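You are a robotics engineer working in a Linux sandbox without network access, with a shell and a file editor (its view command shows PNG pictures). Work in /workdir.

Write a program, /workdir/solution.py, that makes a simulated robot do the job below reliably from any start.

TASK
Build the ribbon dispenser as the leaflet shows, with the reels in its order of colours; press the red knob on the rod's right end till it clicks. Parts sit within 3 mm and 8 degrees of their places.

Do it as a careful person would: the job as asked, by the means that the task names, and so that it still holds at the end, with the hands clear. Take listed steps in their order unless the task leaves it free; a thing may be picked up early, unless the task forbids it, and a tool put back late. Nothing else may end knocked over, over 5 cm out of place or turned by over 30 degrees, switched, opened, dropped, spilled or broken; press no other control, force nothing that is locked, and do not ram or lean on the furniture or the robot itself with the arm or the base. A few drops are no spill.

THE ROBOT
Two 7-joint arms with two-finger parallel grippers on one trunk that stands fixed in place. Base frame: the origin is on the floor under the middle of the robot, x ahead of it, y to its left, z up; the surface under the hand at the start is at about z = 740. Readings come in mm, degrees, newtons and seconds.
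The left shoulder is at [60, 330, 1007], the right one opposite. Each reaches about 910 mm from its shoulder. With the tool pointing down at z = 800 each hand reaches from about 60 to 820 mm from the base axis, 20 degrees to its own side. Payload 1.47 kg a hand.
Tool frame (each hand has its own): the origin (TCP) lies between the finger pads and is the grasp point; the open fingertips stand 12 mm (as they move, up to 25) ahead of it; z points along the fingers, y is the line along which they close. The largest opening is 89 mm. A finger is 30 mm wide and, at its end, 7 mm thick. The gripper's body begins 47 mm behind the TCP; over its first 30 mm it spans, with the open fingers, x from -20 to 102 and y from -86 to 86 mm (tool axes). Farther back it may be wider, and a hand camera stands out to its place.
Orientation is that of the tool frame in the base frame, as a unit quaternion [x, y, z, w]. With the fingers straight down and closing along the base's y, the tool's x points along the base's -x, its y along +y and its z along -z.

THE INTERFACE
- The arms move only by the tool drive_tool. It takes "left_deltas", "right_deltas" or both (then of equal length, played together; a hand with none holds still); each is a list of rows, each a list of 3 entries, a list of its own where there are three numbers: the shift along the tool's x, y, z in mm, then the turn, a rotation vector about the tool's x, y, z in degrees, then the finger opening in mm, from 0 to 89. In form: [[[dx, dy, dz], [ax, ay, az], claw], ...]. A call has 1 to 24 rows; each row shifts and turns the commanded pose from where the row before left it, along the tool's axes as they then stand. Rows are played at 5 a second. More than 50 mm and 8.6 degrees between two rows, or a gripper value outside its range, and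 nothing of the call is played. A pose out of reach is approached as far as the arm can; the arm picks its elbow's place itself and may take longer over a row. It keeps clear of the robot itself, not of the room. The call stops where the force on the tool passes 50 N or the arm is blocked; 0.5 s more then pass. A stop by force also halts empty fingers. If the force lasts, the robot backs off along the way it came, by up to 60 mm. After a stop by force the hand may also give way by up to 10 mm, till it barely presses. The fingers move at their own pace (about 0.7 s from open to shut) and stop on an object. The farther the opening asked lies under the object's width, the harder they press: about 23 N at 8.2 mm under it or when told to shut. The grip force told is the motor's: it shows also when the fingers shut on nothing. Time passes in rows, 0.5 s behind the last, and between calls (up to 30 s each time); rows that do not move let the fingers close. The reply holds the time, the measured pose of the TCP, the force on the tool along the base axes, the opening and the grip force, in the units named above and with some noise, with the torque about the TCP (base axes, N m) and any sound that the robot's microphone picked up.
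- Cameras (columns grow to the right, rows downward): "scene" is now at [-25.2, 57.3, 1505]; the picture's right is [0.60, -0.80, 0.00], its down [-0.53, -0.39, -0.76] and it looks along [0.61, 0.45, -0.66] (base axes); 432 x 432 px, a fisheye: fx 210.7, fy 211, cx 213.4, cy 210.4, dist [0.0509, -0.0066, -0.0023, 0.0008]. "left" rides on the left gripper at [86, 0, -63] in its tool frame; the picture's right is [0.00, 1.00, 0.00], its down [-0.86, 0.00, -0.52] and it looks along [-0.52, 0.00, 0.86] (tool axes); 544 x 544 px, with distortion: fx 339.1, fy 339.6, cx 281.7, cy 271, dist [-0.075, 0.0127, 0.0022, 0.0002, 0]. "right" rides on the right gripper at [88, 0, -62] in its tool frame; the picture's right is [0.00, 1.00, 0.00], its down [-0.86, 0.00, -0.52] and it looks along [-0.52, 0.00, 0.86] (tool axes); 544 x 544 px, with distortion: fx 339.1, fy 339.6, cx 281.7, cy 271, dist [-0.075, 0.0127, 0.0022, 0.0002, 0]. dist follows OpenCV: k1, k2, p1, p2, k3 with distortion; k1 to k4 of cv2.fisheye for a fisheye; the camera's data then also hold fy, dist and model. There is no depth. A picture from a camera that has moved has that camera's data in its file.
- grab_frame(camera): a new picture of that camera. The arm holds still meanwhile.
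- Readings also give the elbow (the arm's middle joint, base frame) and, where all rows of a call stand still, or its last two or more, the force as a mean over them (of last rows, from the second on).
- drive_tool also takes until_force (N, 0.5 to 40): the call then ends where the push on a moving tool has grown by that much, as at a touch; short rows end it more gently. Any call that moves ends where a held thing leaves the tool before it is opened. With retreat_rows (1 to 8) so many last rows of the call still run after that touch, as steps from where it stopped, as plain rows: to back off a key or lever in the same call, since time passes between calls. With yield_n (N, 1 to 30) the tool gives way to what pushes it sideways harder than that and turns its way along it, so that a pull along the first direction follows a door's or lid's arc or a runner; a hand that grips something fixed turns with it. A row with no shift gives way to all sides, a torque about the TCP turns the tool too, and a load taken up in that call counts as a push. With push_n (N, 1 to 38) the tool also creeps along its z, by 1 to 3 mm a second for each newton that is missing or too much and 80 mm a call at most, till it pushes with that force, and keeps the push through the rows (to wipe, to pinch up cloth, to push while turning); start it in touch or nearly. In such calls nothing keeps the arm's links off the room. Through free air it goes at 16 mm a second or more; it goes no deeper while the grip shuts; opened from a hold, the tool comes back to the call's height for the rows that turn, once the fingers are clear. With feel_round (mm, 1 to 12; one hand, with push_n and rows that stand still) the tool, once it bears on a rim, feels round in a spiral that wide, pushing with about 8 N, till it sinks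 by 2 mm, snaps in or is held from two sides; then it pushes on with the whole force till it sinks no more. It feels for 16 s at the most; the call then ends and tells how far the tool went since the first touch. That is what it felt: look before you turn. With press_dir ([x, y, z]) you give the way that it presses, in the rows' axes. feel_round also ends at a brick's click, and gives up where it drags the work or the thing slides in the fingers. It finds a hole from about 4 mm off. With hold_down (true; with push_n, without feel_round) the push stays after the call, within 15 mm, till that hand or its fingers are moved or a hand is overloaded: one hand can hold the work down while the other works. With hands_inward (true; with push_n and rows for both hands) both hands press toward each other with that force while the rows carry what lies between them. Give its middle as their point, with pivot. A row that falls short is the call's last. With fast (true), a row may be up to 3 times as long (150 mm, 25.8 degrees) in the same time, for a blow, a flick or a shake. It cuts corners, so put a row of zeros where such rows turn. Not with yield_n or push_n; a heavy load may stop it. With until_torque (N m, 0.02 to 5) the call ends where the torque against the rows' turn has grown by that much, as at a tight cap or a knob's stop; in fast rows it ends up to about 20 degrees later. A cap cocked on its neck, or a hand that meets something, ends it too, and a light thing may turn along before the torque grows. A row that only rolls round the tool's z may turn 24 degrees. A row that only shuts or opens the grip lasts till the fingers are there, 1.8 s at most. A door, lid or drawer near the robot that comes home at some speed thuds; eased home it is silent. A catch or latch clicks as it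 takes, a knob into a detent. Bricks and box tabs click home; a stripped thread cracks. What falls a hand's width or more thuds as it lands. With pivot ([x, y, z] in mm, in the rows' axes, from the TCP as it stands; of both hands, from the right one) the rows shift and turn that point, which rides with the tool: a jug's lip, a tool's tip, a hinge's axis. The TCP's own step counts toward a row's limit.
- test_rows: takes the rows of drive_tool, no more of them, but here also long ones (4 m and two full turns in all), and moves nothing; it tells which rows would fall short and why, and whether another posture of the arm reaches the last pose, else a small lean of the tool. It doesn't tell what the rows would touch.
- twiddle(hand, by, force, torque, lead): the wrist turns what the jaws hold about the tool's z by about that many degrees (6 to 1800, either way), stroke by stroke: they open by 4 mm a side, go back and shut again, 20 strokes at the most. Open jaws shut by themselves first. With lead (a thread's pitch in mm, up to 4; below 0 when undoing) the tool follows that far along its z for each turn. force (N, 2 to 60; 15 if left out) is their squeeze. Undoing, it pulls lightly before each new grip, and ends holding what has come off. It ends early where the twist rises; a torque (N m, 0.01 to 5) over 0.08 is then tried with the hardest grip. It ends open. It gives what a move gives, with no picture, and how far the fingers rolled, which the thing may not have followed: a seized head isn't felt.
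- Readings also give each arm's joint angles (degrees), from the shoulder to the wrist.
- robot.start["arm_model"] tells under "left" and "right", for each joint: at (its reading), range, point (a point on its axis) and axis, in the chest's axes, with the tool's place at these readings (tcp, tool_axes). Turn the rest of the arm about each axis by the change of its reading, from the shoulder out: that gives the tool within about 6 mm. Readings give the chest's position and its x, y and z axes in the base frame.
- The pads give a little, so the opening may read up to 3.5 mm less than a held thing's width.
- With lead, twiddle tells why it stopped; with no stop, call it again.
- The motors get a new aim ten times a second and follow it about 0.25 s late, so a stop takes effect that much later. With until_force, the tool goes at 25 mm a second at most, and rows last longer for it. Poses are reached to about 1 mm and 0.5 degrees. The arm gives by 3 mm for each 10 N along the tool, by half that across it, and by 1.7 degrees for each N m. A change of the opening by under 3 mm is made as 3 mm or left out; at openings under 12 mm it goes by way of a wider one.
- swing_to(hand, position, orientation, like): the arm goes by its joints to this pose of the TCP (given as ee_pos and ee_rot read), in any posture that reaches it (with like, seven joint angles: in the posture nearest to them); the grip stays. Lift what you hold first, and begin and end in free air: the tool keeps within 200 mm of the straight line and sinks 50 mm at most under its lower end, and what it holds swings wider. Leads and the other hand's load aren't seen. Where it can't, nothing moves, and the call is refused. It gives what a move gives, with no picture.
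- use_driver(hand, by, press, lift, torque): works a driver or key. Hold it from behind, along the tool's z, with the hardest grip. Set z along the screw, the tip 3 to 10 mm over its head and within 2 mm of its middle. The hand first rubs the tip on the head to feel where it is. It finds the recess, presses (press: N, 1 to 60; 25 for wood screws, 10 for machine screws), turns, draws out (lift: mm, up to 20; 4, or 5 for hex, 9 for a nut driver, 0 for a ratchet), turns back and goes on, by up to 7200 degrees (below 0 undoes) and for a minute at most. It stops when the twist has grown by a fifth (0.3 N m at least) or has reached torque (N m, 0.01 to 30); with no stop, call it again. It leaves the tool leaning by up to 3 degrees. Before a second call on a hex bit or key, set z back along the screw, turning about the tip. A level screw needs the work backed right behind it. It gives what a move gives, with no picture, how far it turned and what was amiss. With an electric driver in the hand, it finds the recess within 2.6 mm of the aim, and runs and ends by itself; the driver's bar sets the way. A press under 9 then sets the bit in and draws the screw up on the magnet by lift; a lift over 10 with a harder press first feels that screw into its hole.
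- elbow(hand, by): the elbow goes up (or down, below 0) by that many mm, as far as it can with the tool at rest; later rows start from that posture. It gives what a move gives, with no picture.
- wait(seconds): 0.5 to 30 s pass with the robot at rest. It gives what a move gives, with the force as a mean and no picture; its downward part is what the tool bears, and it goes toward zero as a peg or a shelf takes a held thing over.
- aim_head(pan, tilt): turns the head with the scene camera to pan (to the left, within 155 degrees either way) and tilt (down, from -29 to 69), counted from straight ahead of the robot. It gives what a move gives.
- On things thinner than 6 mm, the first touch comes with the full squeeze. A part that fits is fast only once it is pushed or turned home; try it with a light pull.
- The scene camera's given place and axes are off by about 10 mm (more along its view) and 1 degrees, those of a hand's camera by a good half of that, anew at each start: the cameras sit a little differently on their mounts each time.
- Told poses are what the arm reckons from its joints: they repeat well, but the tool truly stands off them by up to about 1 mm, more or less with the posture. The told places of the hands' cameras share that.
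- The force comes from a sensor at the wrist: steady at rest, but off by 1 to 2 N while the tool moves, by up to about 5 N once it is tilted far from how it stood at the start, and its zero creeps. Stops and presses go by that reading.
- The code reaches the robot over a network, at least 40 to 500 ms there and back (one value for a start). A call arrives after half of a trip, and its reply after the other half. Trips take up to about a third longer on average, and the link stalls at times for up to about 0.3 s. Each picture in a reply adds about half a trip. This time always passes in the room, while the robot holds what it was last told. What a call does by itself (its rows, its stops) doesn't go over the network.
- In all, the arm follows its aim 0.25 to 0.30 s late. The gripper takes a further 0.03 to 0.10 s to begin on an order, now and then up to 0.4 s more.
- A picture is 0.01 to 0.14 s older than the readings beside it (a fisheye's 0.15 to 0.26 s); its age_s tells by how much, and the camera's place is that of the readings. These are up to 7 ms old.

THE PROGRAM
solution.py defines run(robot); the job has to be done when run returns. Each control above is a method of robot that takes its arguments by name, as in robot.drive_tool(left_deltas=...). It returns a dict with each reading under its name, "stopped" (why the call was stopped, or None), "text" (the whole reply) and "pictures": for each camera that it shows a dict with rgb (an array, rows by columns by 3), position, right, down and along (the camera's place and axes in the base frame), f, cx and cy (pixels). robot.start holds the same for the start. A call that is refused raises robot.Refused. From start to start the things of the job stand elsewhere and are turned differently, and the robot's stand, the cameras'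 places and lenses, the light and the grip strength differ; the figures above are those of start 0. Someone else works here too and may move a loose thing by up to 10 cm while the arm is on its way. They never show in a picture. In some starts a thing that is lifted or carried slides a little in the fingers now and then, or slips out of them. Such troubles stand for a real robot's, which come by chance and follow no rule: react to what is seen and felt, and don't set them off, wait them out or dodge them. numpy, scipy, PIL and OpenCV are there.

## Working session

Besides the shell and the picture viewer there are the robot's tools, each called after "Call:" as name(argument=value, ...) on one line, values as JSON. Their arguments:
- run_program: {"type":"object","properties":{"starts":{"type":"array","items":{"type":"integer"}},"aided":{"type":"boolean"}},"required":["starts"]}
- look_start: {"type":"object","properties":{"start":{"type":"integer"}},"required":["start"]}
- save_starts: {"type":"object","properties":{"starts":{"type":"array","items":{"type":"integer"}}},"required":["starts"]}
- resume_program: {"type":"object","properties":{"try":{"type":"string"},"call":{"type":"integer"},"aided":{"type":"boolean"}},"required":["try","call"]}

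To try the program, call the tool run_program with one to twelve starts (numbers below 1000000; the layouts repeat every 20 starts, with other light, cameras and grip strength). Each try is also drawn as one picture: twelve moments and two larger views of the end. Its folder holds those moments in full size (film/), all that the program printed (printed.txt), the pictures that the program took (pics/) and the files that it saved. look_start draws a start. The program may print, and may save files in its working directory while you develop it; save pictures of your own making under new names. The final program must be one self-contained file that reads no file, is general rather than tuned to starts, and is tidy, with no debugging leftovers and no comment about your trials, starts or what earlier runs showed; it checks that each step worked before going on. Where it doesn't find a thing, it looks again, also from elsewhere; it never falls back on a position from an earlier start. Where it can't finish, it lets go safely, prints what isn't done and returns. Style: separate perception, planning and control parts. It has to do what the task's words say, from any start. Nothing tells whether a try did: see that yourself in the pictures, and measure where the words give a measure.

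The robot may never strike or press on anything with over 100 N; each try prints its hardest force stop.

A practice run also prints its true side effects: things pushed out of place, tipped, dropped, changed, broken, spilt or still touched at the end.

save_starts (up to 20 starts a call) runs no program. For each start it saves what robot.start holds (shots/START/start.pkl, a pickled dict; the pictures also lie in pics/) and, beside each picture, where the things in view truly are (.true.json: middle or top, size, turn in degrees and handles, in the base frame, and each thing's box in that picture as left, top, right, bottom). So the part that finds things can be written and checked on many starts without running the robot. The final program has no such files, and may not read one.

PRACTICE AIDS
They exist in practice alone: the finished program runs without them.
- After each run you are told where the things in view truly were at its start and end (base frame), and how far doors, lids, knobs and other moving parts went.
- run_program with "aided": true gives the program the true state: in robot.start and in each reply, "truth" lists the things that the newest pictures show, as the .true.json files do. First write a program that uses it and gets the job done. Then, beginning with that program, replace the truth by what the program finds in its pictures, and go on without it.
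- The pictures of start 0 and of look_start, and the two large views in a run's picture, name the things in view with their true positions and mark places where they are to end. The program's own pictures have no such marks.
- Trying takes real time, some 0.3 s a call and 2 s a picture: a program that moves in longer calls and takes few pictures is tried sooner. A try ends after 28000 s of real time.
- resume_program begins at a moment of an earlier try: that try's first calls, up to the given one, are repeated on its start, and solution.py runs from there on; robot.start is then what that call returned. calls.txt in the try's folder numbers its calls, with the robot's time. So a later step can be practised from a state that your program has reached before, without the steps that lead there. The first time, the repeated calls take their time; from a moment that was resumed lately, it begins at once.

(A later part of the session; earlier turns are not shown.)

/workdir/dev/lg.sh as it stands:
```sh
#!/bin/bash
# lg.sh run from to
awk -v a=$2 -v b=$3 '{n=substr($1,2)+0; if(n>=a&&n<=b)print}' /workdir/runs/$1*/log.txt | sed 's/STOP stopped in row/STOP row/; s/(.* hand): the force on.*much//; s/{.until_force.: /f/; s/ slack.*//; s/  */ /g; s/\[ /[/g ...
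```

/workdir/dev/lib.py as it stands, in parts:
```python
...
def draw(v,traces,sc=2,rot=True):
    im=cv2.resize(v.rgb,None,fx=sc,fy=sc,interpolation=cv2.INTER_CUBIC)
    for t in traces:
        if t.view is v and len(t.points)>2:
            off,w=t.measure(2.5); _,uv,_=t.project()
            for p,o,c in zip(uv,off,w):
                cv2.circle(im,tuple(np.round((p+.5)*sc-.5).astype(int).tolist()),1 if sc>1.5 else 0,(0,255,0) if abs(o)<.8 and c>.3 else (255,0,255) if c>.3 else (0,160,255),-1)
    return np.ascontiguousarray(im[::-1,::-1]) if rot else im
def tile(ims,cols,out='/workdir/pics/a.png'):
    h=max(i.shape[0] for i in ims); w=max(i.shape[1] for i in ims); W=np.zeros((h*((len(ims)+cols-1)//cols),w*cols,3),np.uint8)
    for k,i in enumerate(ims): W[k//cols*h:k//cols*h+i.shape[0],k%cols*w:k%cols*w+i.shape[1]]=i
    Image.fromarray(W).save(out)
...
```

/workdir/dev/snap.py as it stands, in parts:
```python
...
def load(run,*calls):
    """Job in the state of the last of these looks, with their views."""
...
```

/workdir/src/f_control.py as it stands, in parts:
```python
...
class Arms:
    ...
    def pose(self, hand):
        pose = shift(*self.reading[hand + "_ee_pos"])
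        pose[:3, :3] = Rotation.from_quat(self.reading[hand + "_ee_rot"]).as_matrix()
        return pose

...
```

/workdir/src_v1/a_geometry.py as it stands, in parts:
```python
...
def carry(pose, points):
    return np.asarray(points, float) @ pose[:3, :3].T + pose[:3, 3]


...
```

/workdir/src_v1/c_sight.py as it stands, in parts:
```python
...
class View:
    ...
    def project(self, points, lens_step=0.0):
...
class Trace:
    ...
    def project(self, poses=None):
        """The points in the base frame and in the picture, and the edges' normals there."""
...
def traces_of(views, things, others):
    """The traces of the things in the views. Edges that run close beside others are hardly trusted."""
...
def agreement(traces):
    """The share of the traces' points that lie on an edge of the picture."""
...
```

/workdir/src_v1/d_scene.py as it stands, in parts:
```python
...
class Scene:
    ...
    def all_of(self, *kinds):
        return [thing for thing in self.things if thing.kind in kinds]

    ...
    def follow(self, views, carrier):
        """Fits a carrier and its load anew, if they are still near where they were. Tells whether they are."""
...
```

```bash
cd /workdir; for r in 010_start2 011_start5 011_start6; do echo $r; grep -n -B7 -A3 -E "SLIPPED|leaves|slipp|left the" runs/$r/log.txt | cut -c1-260 | tail -22; done; grep -h "^\[.*gauge" runs/01[01]*/log.txt | awk '{print}' | grep -v -E "\[ ?-?0\.[0-9]* +-?[01]\.[0-9]* +-?[01]\." | cut -c1-140 | head -40
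```

```text
010_start2
85-[77 149]   r 7 {'until_force': 5} p [ 407.6 -221.9  800.8] e [-0.1  0.  -0.4  0.1  0.1  0. ] F [-0.1 -0.1  0. ] w 23.6 
86-[78 150]   r 2  p [ 407.6 -221.8  798.6] e [-0.1  0.1  0.4  0.1  0.1  0. ] F [-0.1 -0.3  0. ] w 23.6 
87-[79 152]   r 3  p [ 407.6 -221.9  798.6] e [-0.  -0.1  0.1  0.   0.   0. ] F [-0.09 -0.27 -0.09] w 5.9 
88-[80 154]   r 10  p [ 408.2 -222.   805.8] e [ 0.6 -0.1 -0.8  0.   0.   0. ] F [-0.19 -0.37 -0.2 ] w 5.9 
89-[81 157]   r 10  p [ 408.  -221.6  820.1] e [-0.   0.4  0.1  0.   0.   0. ] F [-0.19 -0.24 -0.24] w 5.9 
90-[81 157] route right short inf
91-[82 160]   l 12  p [369.  420.  981.1] e [-1.   0.   0.7  0.1 -0.  -0.3] F [ 0.5 -0.4 -0.1] w 88.4 
92:[83 162]   r 17  p [445.4 -85.9 844. ] e [ -43.4 -157.    -0.2   -0.1    0.1  -43.7] F [ 0.  -0.3  0. ] w 0.0 STOP stopped in row 8 (right hand): the held thing left the tool; the comma
93-[84 163]   r 3  p [445.2 -86.1 874.6] e [-0.2 -0.2  0.5 -0.1  0.1 -0.1] F [-0.1 -0.3 -0.1] w 0.0 
94-[85 166]   r 8  p [489.1  71.  843.9] e [ 0.3 -0.1 -0.3 -0.1 -0.2 -0.1] F [-0.05  0.11  0.16] w 0.0 
95-[86 169]   l 10  p [440.9 187.6 909.7] e [-0.3 -0.6  0.2 -0.   0.1 -0.2] F [ 0.9  -1.34 -0.75] w 88.4 
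011_start5
87-[77 148] sees [77] cheek True [ 0.41  0.02 -0.02 -0.05 -0.03  0.13] agree 0.70
88-[78 150]   r 2 {'until_force': 4.0} p [ 515.1 -169.7  798.3] e [-0.   0.3 -0.3  0.1 -0.2  0.2] F [0.1 0.3 0.3] w 23.7 
89-[79 152]   r 3  p [ 515.1 -169.9  798.5] e [-0.  -0.1  0.1  0.1  0.4  0.1] F [0.13 0.15 0.29] w 6.0 
90-[80 154]   r 10  p [ 516.  -169.9  806.2] e [ 0.9 -0.  -0.3 -0.1  0.2  0. ] F [0.68 0.28 0.03] w 6.0 
91-[81 157]   r 10  p [ 516.1 -169.8  820.4] e [ 0.4  0.1  0.1  0.1 -0.   0. ] F [0.15 0.06 0.07] w 6.0 
92-[81 157] route right short inf
93-[82 160]   l 10  p [370.5 420.7 980.3] e [0.5 0.7 0.4 0.  0.1 0.2] F [ 0.2  0.  -0.2] w 88.4 
94:[83 165] SLIPPED right [505. 146. 843.] stopped in row 18 (right hand): the held thing left the tool; the commanded pose is now the measured one
95-[83 165] end real 224 cpu 27
011_start6
21-[25 57] follow [25] board True [644.9  22.9 739.8] yaw -73.9 moved [ 0.57 -0.05  0.01] agree 0.86 slack [-0.01  0.    0.92  0.14  0.19  0.  ]
22-[25 57] sees [25] board True [ 0.57 -0.05  0.    0.   -0.    0.01] agree 0.86
23-[26 58]   l 2 {'until_force': 4.0} p [655.8  26.2 781.7] e [ 0.4  0.2  0.5 -0.   0.2  0.1] F [ 0.2  0.2 -0.1] w 58.0 
24-[27 58] follow [27] board True [644.8  23.  739.8] yaw -73.9 moved [-0.08  0.02  0.02] agree 0.86 slack [-0.01  0.    0.9   0.12  0.23  0.  ]
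25-[27 58] sees [27] board True [-0.08  0.02  0.    0.   -0.    0.02] agree 0.86
26-[28 60]   l 2 {'until_force': 4.0} p [656.1  25.6 778.8] e [ 0.7 -0.5  0.6  0.2 -0.3  0.1] F [ 0.2  0.  -0.3] w 58.0 
27-[29 62]   l 3  p [656.   25.6 778.8] e [ 0.1 -0.1  0.2 -0.  -0.  -0.2] F [-0.35  0.22  1.59] w 43.9 
28:[30 64] SLIPPED left [655.  25. 786.] stopped in row 9 (left hand): the held thing left the tool; the commanded pose is now the measured one
29-[30 64] end real 88 cpu 23
[116 223] gauge [115, 116] divider True [-0.1   0.6  -2.37  0.33 -0.1   0.07] agree 0.68 0.73
[112 206] gauge [111, 112] divider True [ 0.03 -0.7  -2.03  0.01 -0.07 -0.09] agree 0.81 0.63
[331 603] gauge [330, 331] rod True [ 0.03  0.48 -2.48  0.    1.48  0.25] agree 0.37 0.57
[384 709] gauge [383, 384] knob True [-1.11  0.02 -0.07  0.    0.22  0.08] agree 0.43 0.46
[65 128] gauge [64, 65] cheek True [  0.16   2.97 -10.7    6.13   0.32  -0.23] agree 0.84 0.58
[375 714] gauge [374, 375] rod True [ 2.2  -0.11 -0.89  0.   -0.26 -0.06] agree 0.45 0.67
```

```bash
cd /workdir; cat > /tmp/a.py <<'EOF'
exec(open('/workdir/dev/snap.py').read())
ims=[]
for c,x in ((95,284),(127,360)):
    J,views=load('011_start7',c); S=J.scene; H=S.the('plate holder'); S.follow(views,H)
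    p=min(S.all_of('divider'),key=lambda t:abs(t.pose()[0,3]-x))
    tr=traces_of(views,[p],S.things); print(len(tr[0].points),tr[0].trust.sum(),agreement(tr))
    v=views[0]; c=v.project(np.array([carry(p.pose(),p.shape.middle)]))[0].astype(int); r=70
    for t in ([],tr):
        im=draw(v,t,4,rot=False); ims.append(im[(c[1]-r)*4:(c[1]+r)*4,(c[0]-r)*4:(c[0]+r)*4][::-1,::-1])
tile(ims,2)
EOF
OMP_NUM_THREADS=1 python3 /tmp/a.py
```

```text
68 68.0 0.21794871794871795
69 69.0 0.189873417721519
```

View /workdir/pics/a.png

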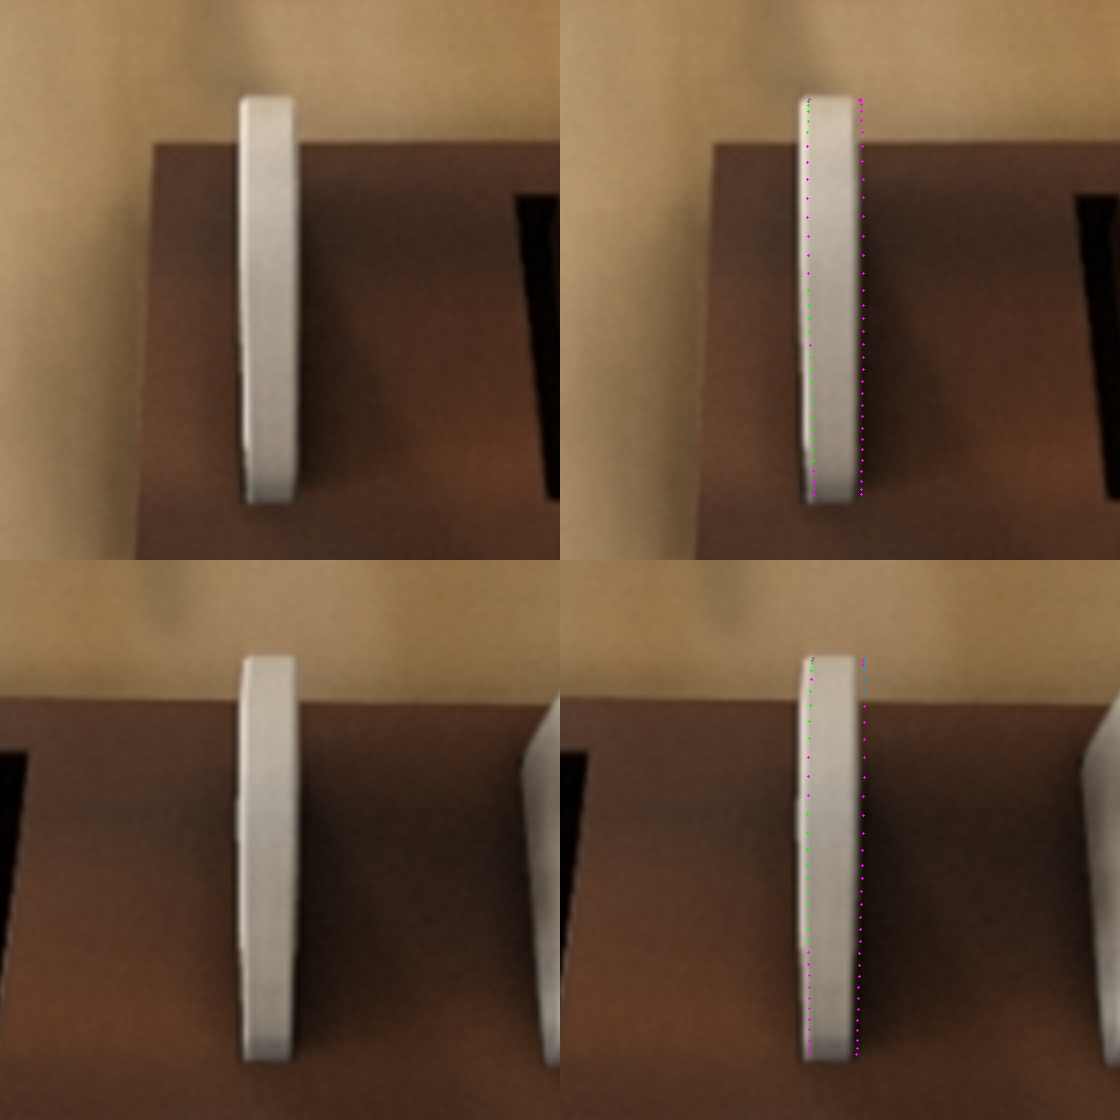

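```bash
cd /workdir; cat runs/013_start4/printed.txt | cut -c1-230; dev/lg.sh 011_start4 355 420; head -12 runs/014_start7/printed.txt | cut -c1-250
```

```text
touch t 720.7 L [486.5, 251.8, 794.4] [0.6, 0.3, -0.2] R [486.9, 37.4, 802.2] [-0.7, -0.9, 0.3] 21.6 stopped in row 17 (r []
    [('board', [475.0, 137.0, 750.0]), ('cheek', [471.0, 60.0, 771.0]), ('cheek', [471.0, 215.0, 771.0]), (' knob', [487.0, 46.0, 783.0])]
behind t 725.3 L [486.6, 251.7, 794.4] [0.6, -0.6, -0.2] R [486.0, 12.1, 795.1] [-0.4, -0.3, 0.1] 0.0  []
    [('board', [475.0, 137.0, 750.0]), ('cheek', [471.0, 60.0, 771.0]), ('cheek', [471.0, 215.0, 771.0])]
touch t 727.8 L [486.7, 253.2, 794.2] [0.3, 0.1, 0.2] R [485.8, 22.8, 794.3] [-0.5, -0.7, 0.0] 0.0 stopped in row 8 (ri []
    [('board', [475.0, 137.0, 750.0]), ('cheek', [471.0, 60.0, 771.0]), ('cheek', [471.0, 215.0, 771.0])]
in8 t 729.8 L [487.2, 252.7, 794.2] [-0.1, 7.8, 1.1] R [487.0, 22.7, 794.0] [-1.6, -8.4, 1.3] 0.0  []
in12 t 731.6 L [487.2, 252.7, 794.2] [-0.4, 11.7, 1.7] R [487.5, 23.1, 794.2] [-2.5, -11.9, 2.8] 0.0  []
in14 t 733.5 L [486.9, 252.8, 794.2] [-0.1, 14.0, 1.6] R [487.9, 23.3, 794.2] [-3.2, -14.7, 3.7] 0.0  []
in16 t 735.3 L [487.0, 252.8, 794.2] [-0.2, 15.2, 1.8] R [488.0, 23.5, 793.8] [-3.8, -16.5, 5.5] 0.0  []
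in18 t 737.2 L [486.9, 252.6, 794.3] [-0.7, 16.7, 2.0] R [488.7, 23.7, 794.1] [-4.5, -17.6, 5.2] 0.0  ['heard: snap']
    [('board', [476.0, 137.0, 750.0]), ('cheek', [473.0, 60.0, 772.0]), ('cheek', [472.0, 215.0, 771.0])]
out t 738.6 L [487.0, 252.2, 794.4] [0.4, 8.1, 0.6] R [487.9, 23.3, 794.0] [-1.4, -8.5, 1.1] 0.0  []
out t 739.8 L [486.9, 253.1, 794.4] [0.6, -0.5, -0.3] R [486.1, 22.1, 794.7] [-0.1, 0.0, 0.0] 0.0  []
out t 741.1 L [487.1, 259.3, 794.4] [0.8, -0.7, -0.5] R [486.6, 16.0, 794.9] [-0.5, -0.3, 0.3] 0.0  []
out t 742.3 L [486.9, 264.9, 794.2] [0.6, -0.9, 0.0] R [485.8, 10.4, 794.5] [-0.4, 0.3, 0.1] 0.0  []
up t 745.2 L [486.8, 265.3, 854.3] [0.6, -0.7, -0.4] R [486.3, 10.1, 854.9] [-0.4, -0.3, 0.2] 88.8  []
    [('board', [476.0, 137.0, 750.0]), ('cheek', [472.0, 60.0, 771.0]), ('cheek', [472.0, 215.0, 771.0]), (' knob', [487.0, 48.0, 783.0])]
    [('board', [476.0, 137.0, 750.0]), ('cheek', [472.0, 60.0, 771.0]), ('cheek', [472.0, 215.0, 771.0]), ('l rod', [487.0, 141.0, 783.0]), (' knob', [487.0, 48.0, 783.0])]
[355 633] follow [355] board True [476.9 137.1 740.1] yaw -90.1 moved [0.33 0.95 0.11] agree 0.69
[355 633] sees [355] rod True [-1.37 0.08 0.09 0. -0.03 0.06] agree 0.56
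[355 633] == press_knob real 859 cpu 75
[355 633] grasp right knob cost 11.2 way [-7. 0. 0.] hold [0. 0. 180.]
[358 648] r 55 p [291.3 104.4 847.4] e [0. -1.1 -0. 0. 0.2 0. ] F [-0.1 0.24 -0.53] w 88.8 
[359 648] follow [359] rod holder True [280.5 113. 740.1] yaw -79.7 moved [-0.65 1.62 0.4 ] agree 0.67
[359 648] sees [359] knob True [0.08 -0.08 0.04 0. 0.15 0.42] agree 0.74
[359 648] bore 359 False
[360 651] r 7 p [287.5 105.8 802. ] e [0.3 0. 0.2 -0.3 -0.2 0.3] F [-0.5 0.1 0.2] w 28.3 
[361 651] follow [361] rod holder True [280.3 113. 740.1] yaw -80.0 moved [-0.03 -0.2 -0.27] agree 0.62
[361 651] sees [361] knob True [-0.36 -0.2 0.2 -0. -0.03 0.99] agree 0.68
[362 653] r 4 f4.0} p [285. 106.5 780.8] e [0.7 0.5 -0.3 0.2 0.1 -0.5] F [-0.3 0. 0. ] w 28.3 
[363 653] follow [363] rod holder True [279.9 112.6 740.1] yaw -79.9 moved [0.31 -0.48 0.07] agree 0.57
[363 653] sees [363] knob True [0.13 0.42 0.07 0. -0.07 0.18] agree 0.52
[364 654] r 2 p [283.8 105.2 778.7] e [-0.3 0. 0.7 0.2 0.1 0.1] F [-0.4 0. -0.2] w 28.3 
[365 655] r 2 f4.0} p [284.4 104.7 778. ] e [0.3 -0.5 -0. -0.1 0.1 0. ] F [-0.5 0.1 -0.1] w 28.3 
[366 657] r 3 p [284.4 104.7 778. ] e [0.1 -0.1 -0. -0. 0. 0. ] F [-0.49 0.02 -0.02] w 21.6 
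[367 659] r 10 p [284.2 104.8 786.3] e [-0.2 0.1 0.3 -0. 0. 0. ] F [-0.3 -0.19 -0.22] w 21.6 
[368 662] r 10 p [284.1 105. 799.6] e [-0.2 0.2 -0.6 -0. 0. 0. ] F [-0.4 -0.21 -0.22] w 21.6 
[369 666] r 12 p [487.5 7.2 803.4] e [-0.1 -0.9 0.3 0.1 -0.1 0. ] F [-0.31 -0.38 -0.42] w 21.6 
[372 684] l 53 p [356.5 57.1 928.2] e [-0.6 0.1 0.1 -0.2 -0.1 -0.1] F [0.79 -1.16 -0.52] w 88.8 
[374 684] follow [373, 374] board True [475.6 137.3 740.1] yaw -90.4 moved [-0.19 -1.37 -0.22] agree 0.68
[374 684] gauge [373, 374] knob False [0. -0. 0. 0. 0. 0.] agree 0.10 0.11
[375 686] r 3 p [486.1 8.2 803.1] e [0.3 -0. -0. 0.1 -0.1 -0.2] F [-0.37 -0.07 -0.08] w 21.6 
[376 688] l 3 p [355.5 57.8 928.4] e [0.1 0.2 0.3 -0.1 -0.1 0.1] F [0.73 -0.88 -0.44] w 88.8 
[378 688] follow [377, 378] board True [475.8 137.4 740.1] yaw -90.3 moved [-0.06 0.24 0.06] agree 0.68
[378 688] gauge [377, 378] knob False [0. -0. 0. 0. 0. 0.] agree 0.11 0.10
[379 690] r 3 p [486.1 8.2 803.1] e [-0.1 -0.1 -0. 0.1 -0.1 -0.1] F [-0.47 -0.11 -0.07] w 21.6 
[382 709] l 57 p [433.4 148.5 969.7] e [-0.1 -0.9 -0.5 0.1 -0.3 0.4] F [0.85 -0.81 -0.4 ] w 88.8 
[384 709] follow [383, 384] board True [475.1 137.3 740.1] yaw -90.3 moved [0.02 -0.67 -0.01] agree 0.69
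[384 709] gauge [383, 384] knob True [-1.11 0.02 -0.07 0. 0.22 0.08] agree 0.43 0.46
[385 712] l 7 p [486.8 262.3 839.7] e [-0.1 0.4 0.3 -0. -0. -0.2] F [0.79 -0.43 -0.52] w 0.0 
[386 715] l 11 f4.0} p [486.4 261.8 794.5] e [-0.5 -0.1 0.1 0.1 0.1 -0.3] F [0.7 -0.3 -0.3] w 0.0 
[387 717] l 5 f2} p [486.4 249.7 794.4] e [-0.4 -0.2 -0. 0.1 0.1 0.2] F [0.7 -0.6 0.1] w 0.0 
[388 721] r 23 f12} p [487.1 40.2 802.5] e [0.6 -11.4 -0.5 -0.2 0.3 0.5] F [-1.1 -1.1 0.4] w 22.1 STOP row 21 (right hand): the force on the tool changed by as mu
[389 724] r 7 f20} p [487.7 44.4 802.4] e [1.2 -7.2 -0.6 0. 0.7 0.4] F [-1.6 -10.8 2.4] w 22.1 STOP the hand bears on something
[390 724] r 2 f32} p [487.8 44.4 802.3] e [1.3 -7.2 -0.7 0.1 0.7 0.4] F [-1.48 -10.6 2.28] w 22.1 STOP the hand bears on something
[391 728] r 13 p [485.1 7.4 803. ] e [-1.2 -0.2 0. 0.3 -0.1 0.1] F [-0.4 0.1 0. ] w 22.1 
[392 730] l 9 p [486.9 266.9 844.5] e [0. 5. 0.1 0.1 0.2 -0.1] F [0.7 -0.6 -0.4] w 0.0 STOP the pose is out of reach
[393 732] r 3 p [485.2 7.5 803. ] e [-0.4 -0.1 0. 0.2 -0.1 0.1] F [-0.36 0.11 -0.04] w 22.1 
[396 749] l 55 p [355.9 56.9 927.9] e [0.7 -0.7 -0.2 -0.1 -0.2 -0.2] F [1.01 -0.94 -0.61] w 88.8 
[398 749] follow [397, 398] board True [475.7 139.3 740.1] yaw -90.0 moved [-1.93 0.4 0.25] agree 0.63
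[398 749] gauge [397, 398] knob True [-0.66 0.03 0.18 0. 0.77 0.16] agree 0.17 0.54
[401 768] l 55 p [487.4 264.2 839.5] e [0.6 0.2 0.1 -0.1 -0.1 -0. ] F [1.15 -0.88 -0.42] w 0.0 
[402 771] l 11 f4.0} p [487.5 263.9 794.2] e [0.7 -0.1 -0.2 -0.2 0. -0. ] F [0.7 -0.8 -0.4] w 0.0 
[403 773] l 5 f2} p [487.5 252. 794.6] e [0.7 -0. 0.2 0.3 -0.2 -0. ] F [0.7 -1. -0.4] w 0.0 
[404 774] r 2 p [485.5 19.1 802.9] e [-0.5 -0.1 -0.2 -0.1 -0.1 -0.2] F [-0.3 0.2 0.3] w 21.6 
[405 775] r 2 p [486.9 19. 803. ] e [0.9 -0.2 -0.1 -0.1 -0.1 -0.1] F [0. -0.1 0. ] w 21.6 
[406 776] r 2 p [485.7 19.2 803.7] e [-0.3 0. 0.6 -0.1 -0.1 -0.1] F [-0.4 0. -0.1] w 21.6 
[407 777] r 2 p [486.2 19.4 802.8] e [0.2 0.2 -0.3 -0.1 0.2 0. ] F [-0.2 -0.1 -0.4] w 21.6 
[408 781] r 19 f12} p [487.2 42.3 802.3] e [1.2 -11.9 -0.8 -0.3 0.3 0.3] F [-0.1 -1.4 -0.2] w 21.6 STOP row 17 (right hand): the force on the tool changed by as mu
[409 783] r 7 f20} p [487.7 46.7 802.5] e [1.7 -7.5 -0.6 -0.2 0.6 0.3] F [-1.1 -11.7 3.1] w 21.6 STOP the hand bears on something
[410 784] r 2 f32} p [487.8 46.8 802.5] e [1.8 -7.4 -0.6 -0.1 0.5 0.3] F [-1.08 -11.71 2.93] w 21.6 STOP the hand bears on something
[411 788] r 13 p [485.1 10.3 802.7] e [-0.9 0.1 -0.4 -0. -0.2 -0.1] F [-0.2 -0.1 0.2] w 21.6 
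[412 790] l 9 p [486.9 268.4 844.1] e [0.1 4.4 -0.3 0.4 -0.1 -0.3] F [0.8 -1.1 0.1] w 0.0 STOP the pose is out of reach
[413 791] r 3 p [486.4 9.9 802.6] e [-0.3 -0.3 -0.4 0. -0.2 -0.2] F [-0.33 -0.06 0. ] w 21.6 
[416 809] l 55 p [355.6 58.5 926.9] e [-0.5 -0.7 -1.2 -0.2 -0.4 0.2] F [1.32 -1.6 -0.59] w 88.8 
[418 809] follow [417, 418] board True [475.9 141.7 740.1] yaw -89.8 moved [-2.2 0.17 0.25] agree 0.70
[418 809] gauge [417, 418] knob True [-0.67 0.05 0.21 0. 1.57 0.2 ] agree 0.23 0.58
    [('board', [470.0, -12.0, 750.0], -90.0), ('vider', [482.0, -58.0, 784.0], 90.0)]
gate 1 0 t 381.9 R [482.6, -58.3, 810.1] [-0.2, 0.4, -0.7] 6.0  []
touch t 383.2 R [483.3, -58.9, 807.4] [-0.8, 0.1, -0.4] 6.0 stopped in row 3 (right hand): the force on the tool changed by as much as was asked; the commanded pose now lies on the row's line, as far along as the tool got []
round t 386.5 R [483.0, -58.7, 798.4] [0.1, 0.5, -0.3] 6.0 stopped in row 2 (right hand): it sank and bears again, or is held from two sides; the commanded pose is now the measured one ['the right tool went since the first touch: [-0.4, -0.8, -9.0]']
    [('board', [471.0, -12.0, 750.0], -90.0), ('vider', [482.0, -59.0, 771.0], 91.0)]
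gate 1.5 1 t 390.4 R [484.3, -57.2, 811.5] [-0.4, 0.0, -0.9] 6.0  []
touch t 391.7 R [484.3, -57.4, 808.1] [-0.3, 0.1, -0.5] 6.0 stopped in row 3 (right hand): the force on the tool changed by as much as was asked; the commanded pose now lies on the row's line, as far along as the tool got []
round t 395.1 R [483.3, -58.2, 798.4] [-0.3, 0.2, -0.4] 6.0 stopped in row 2 (right hand): it sank and bears again, or is held from two sides; the commanded pose is now the measured one ['the right tool went since the first touch: [-1.0, -1.1, -9.7]'
    [('board', [471.0, -12.0, 750.0], -90.0), ('vider', [482.0, -58.0, 771.0], 90.0)]
gate -1.5 -1.2 t 398.9 R [480.0, -59.8, 811.2] [-0.2, 0.5, -1.0] 6.0  []
touch t 400.2 R [480.3, -59.7, 808.4] [-0.1, 0.3, -0.7] 6.0 stopped in row 3 (right hand): the force on the tool changed by as much as was asked; the commanded pose now lies on the row's line, as far along as the tool got []
round t 406.4 R [482.8, -59.9, 798.5] [-0.1, 0.1, -0.2] 6.0 stopped in row 2 (right hand): it sank and bears again, or is held from two sides; the commanded pose is now the measured one ['the right tool went since the first touch: [2.6, -0.3, -9.9]']
```

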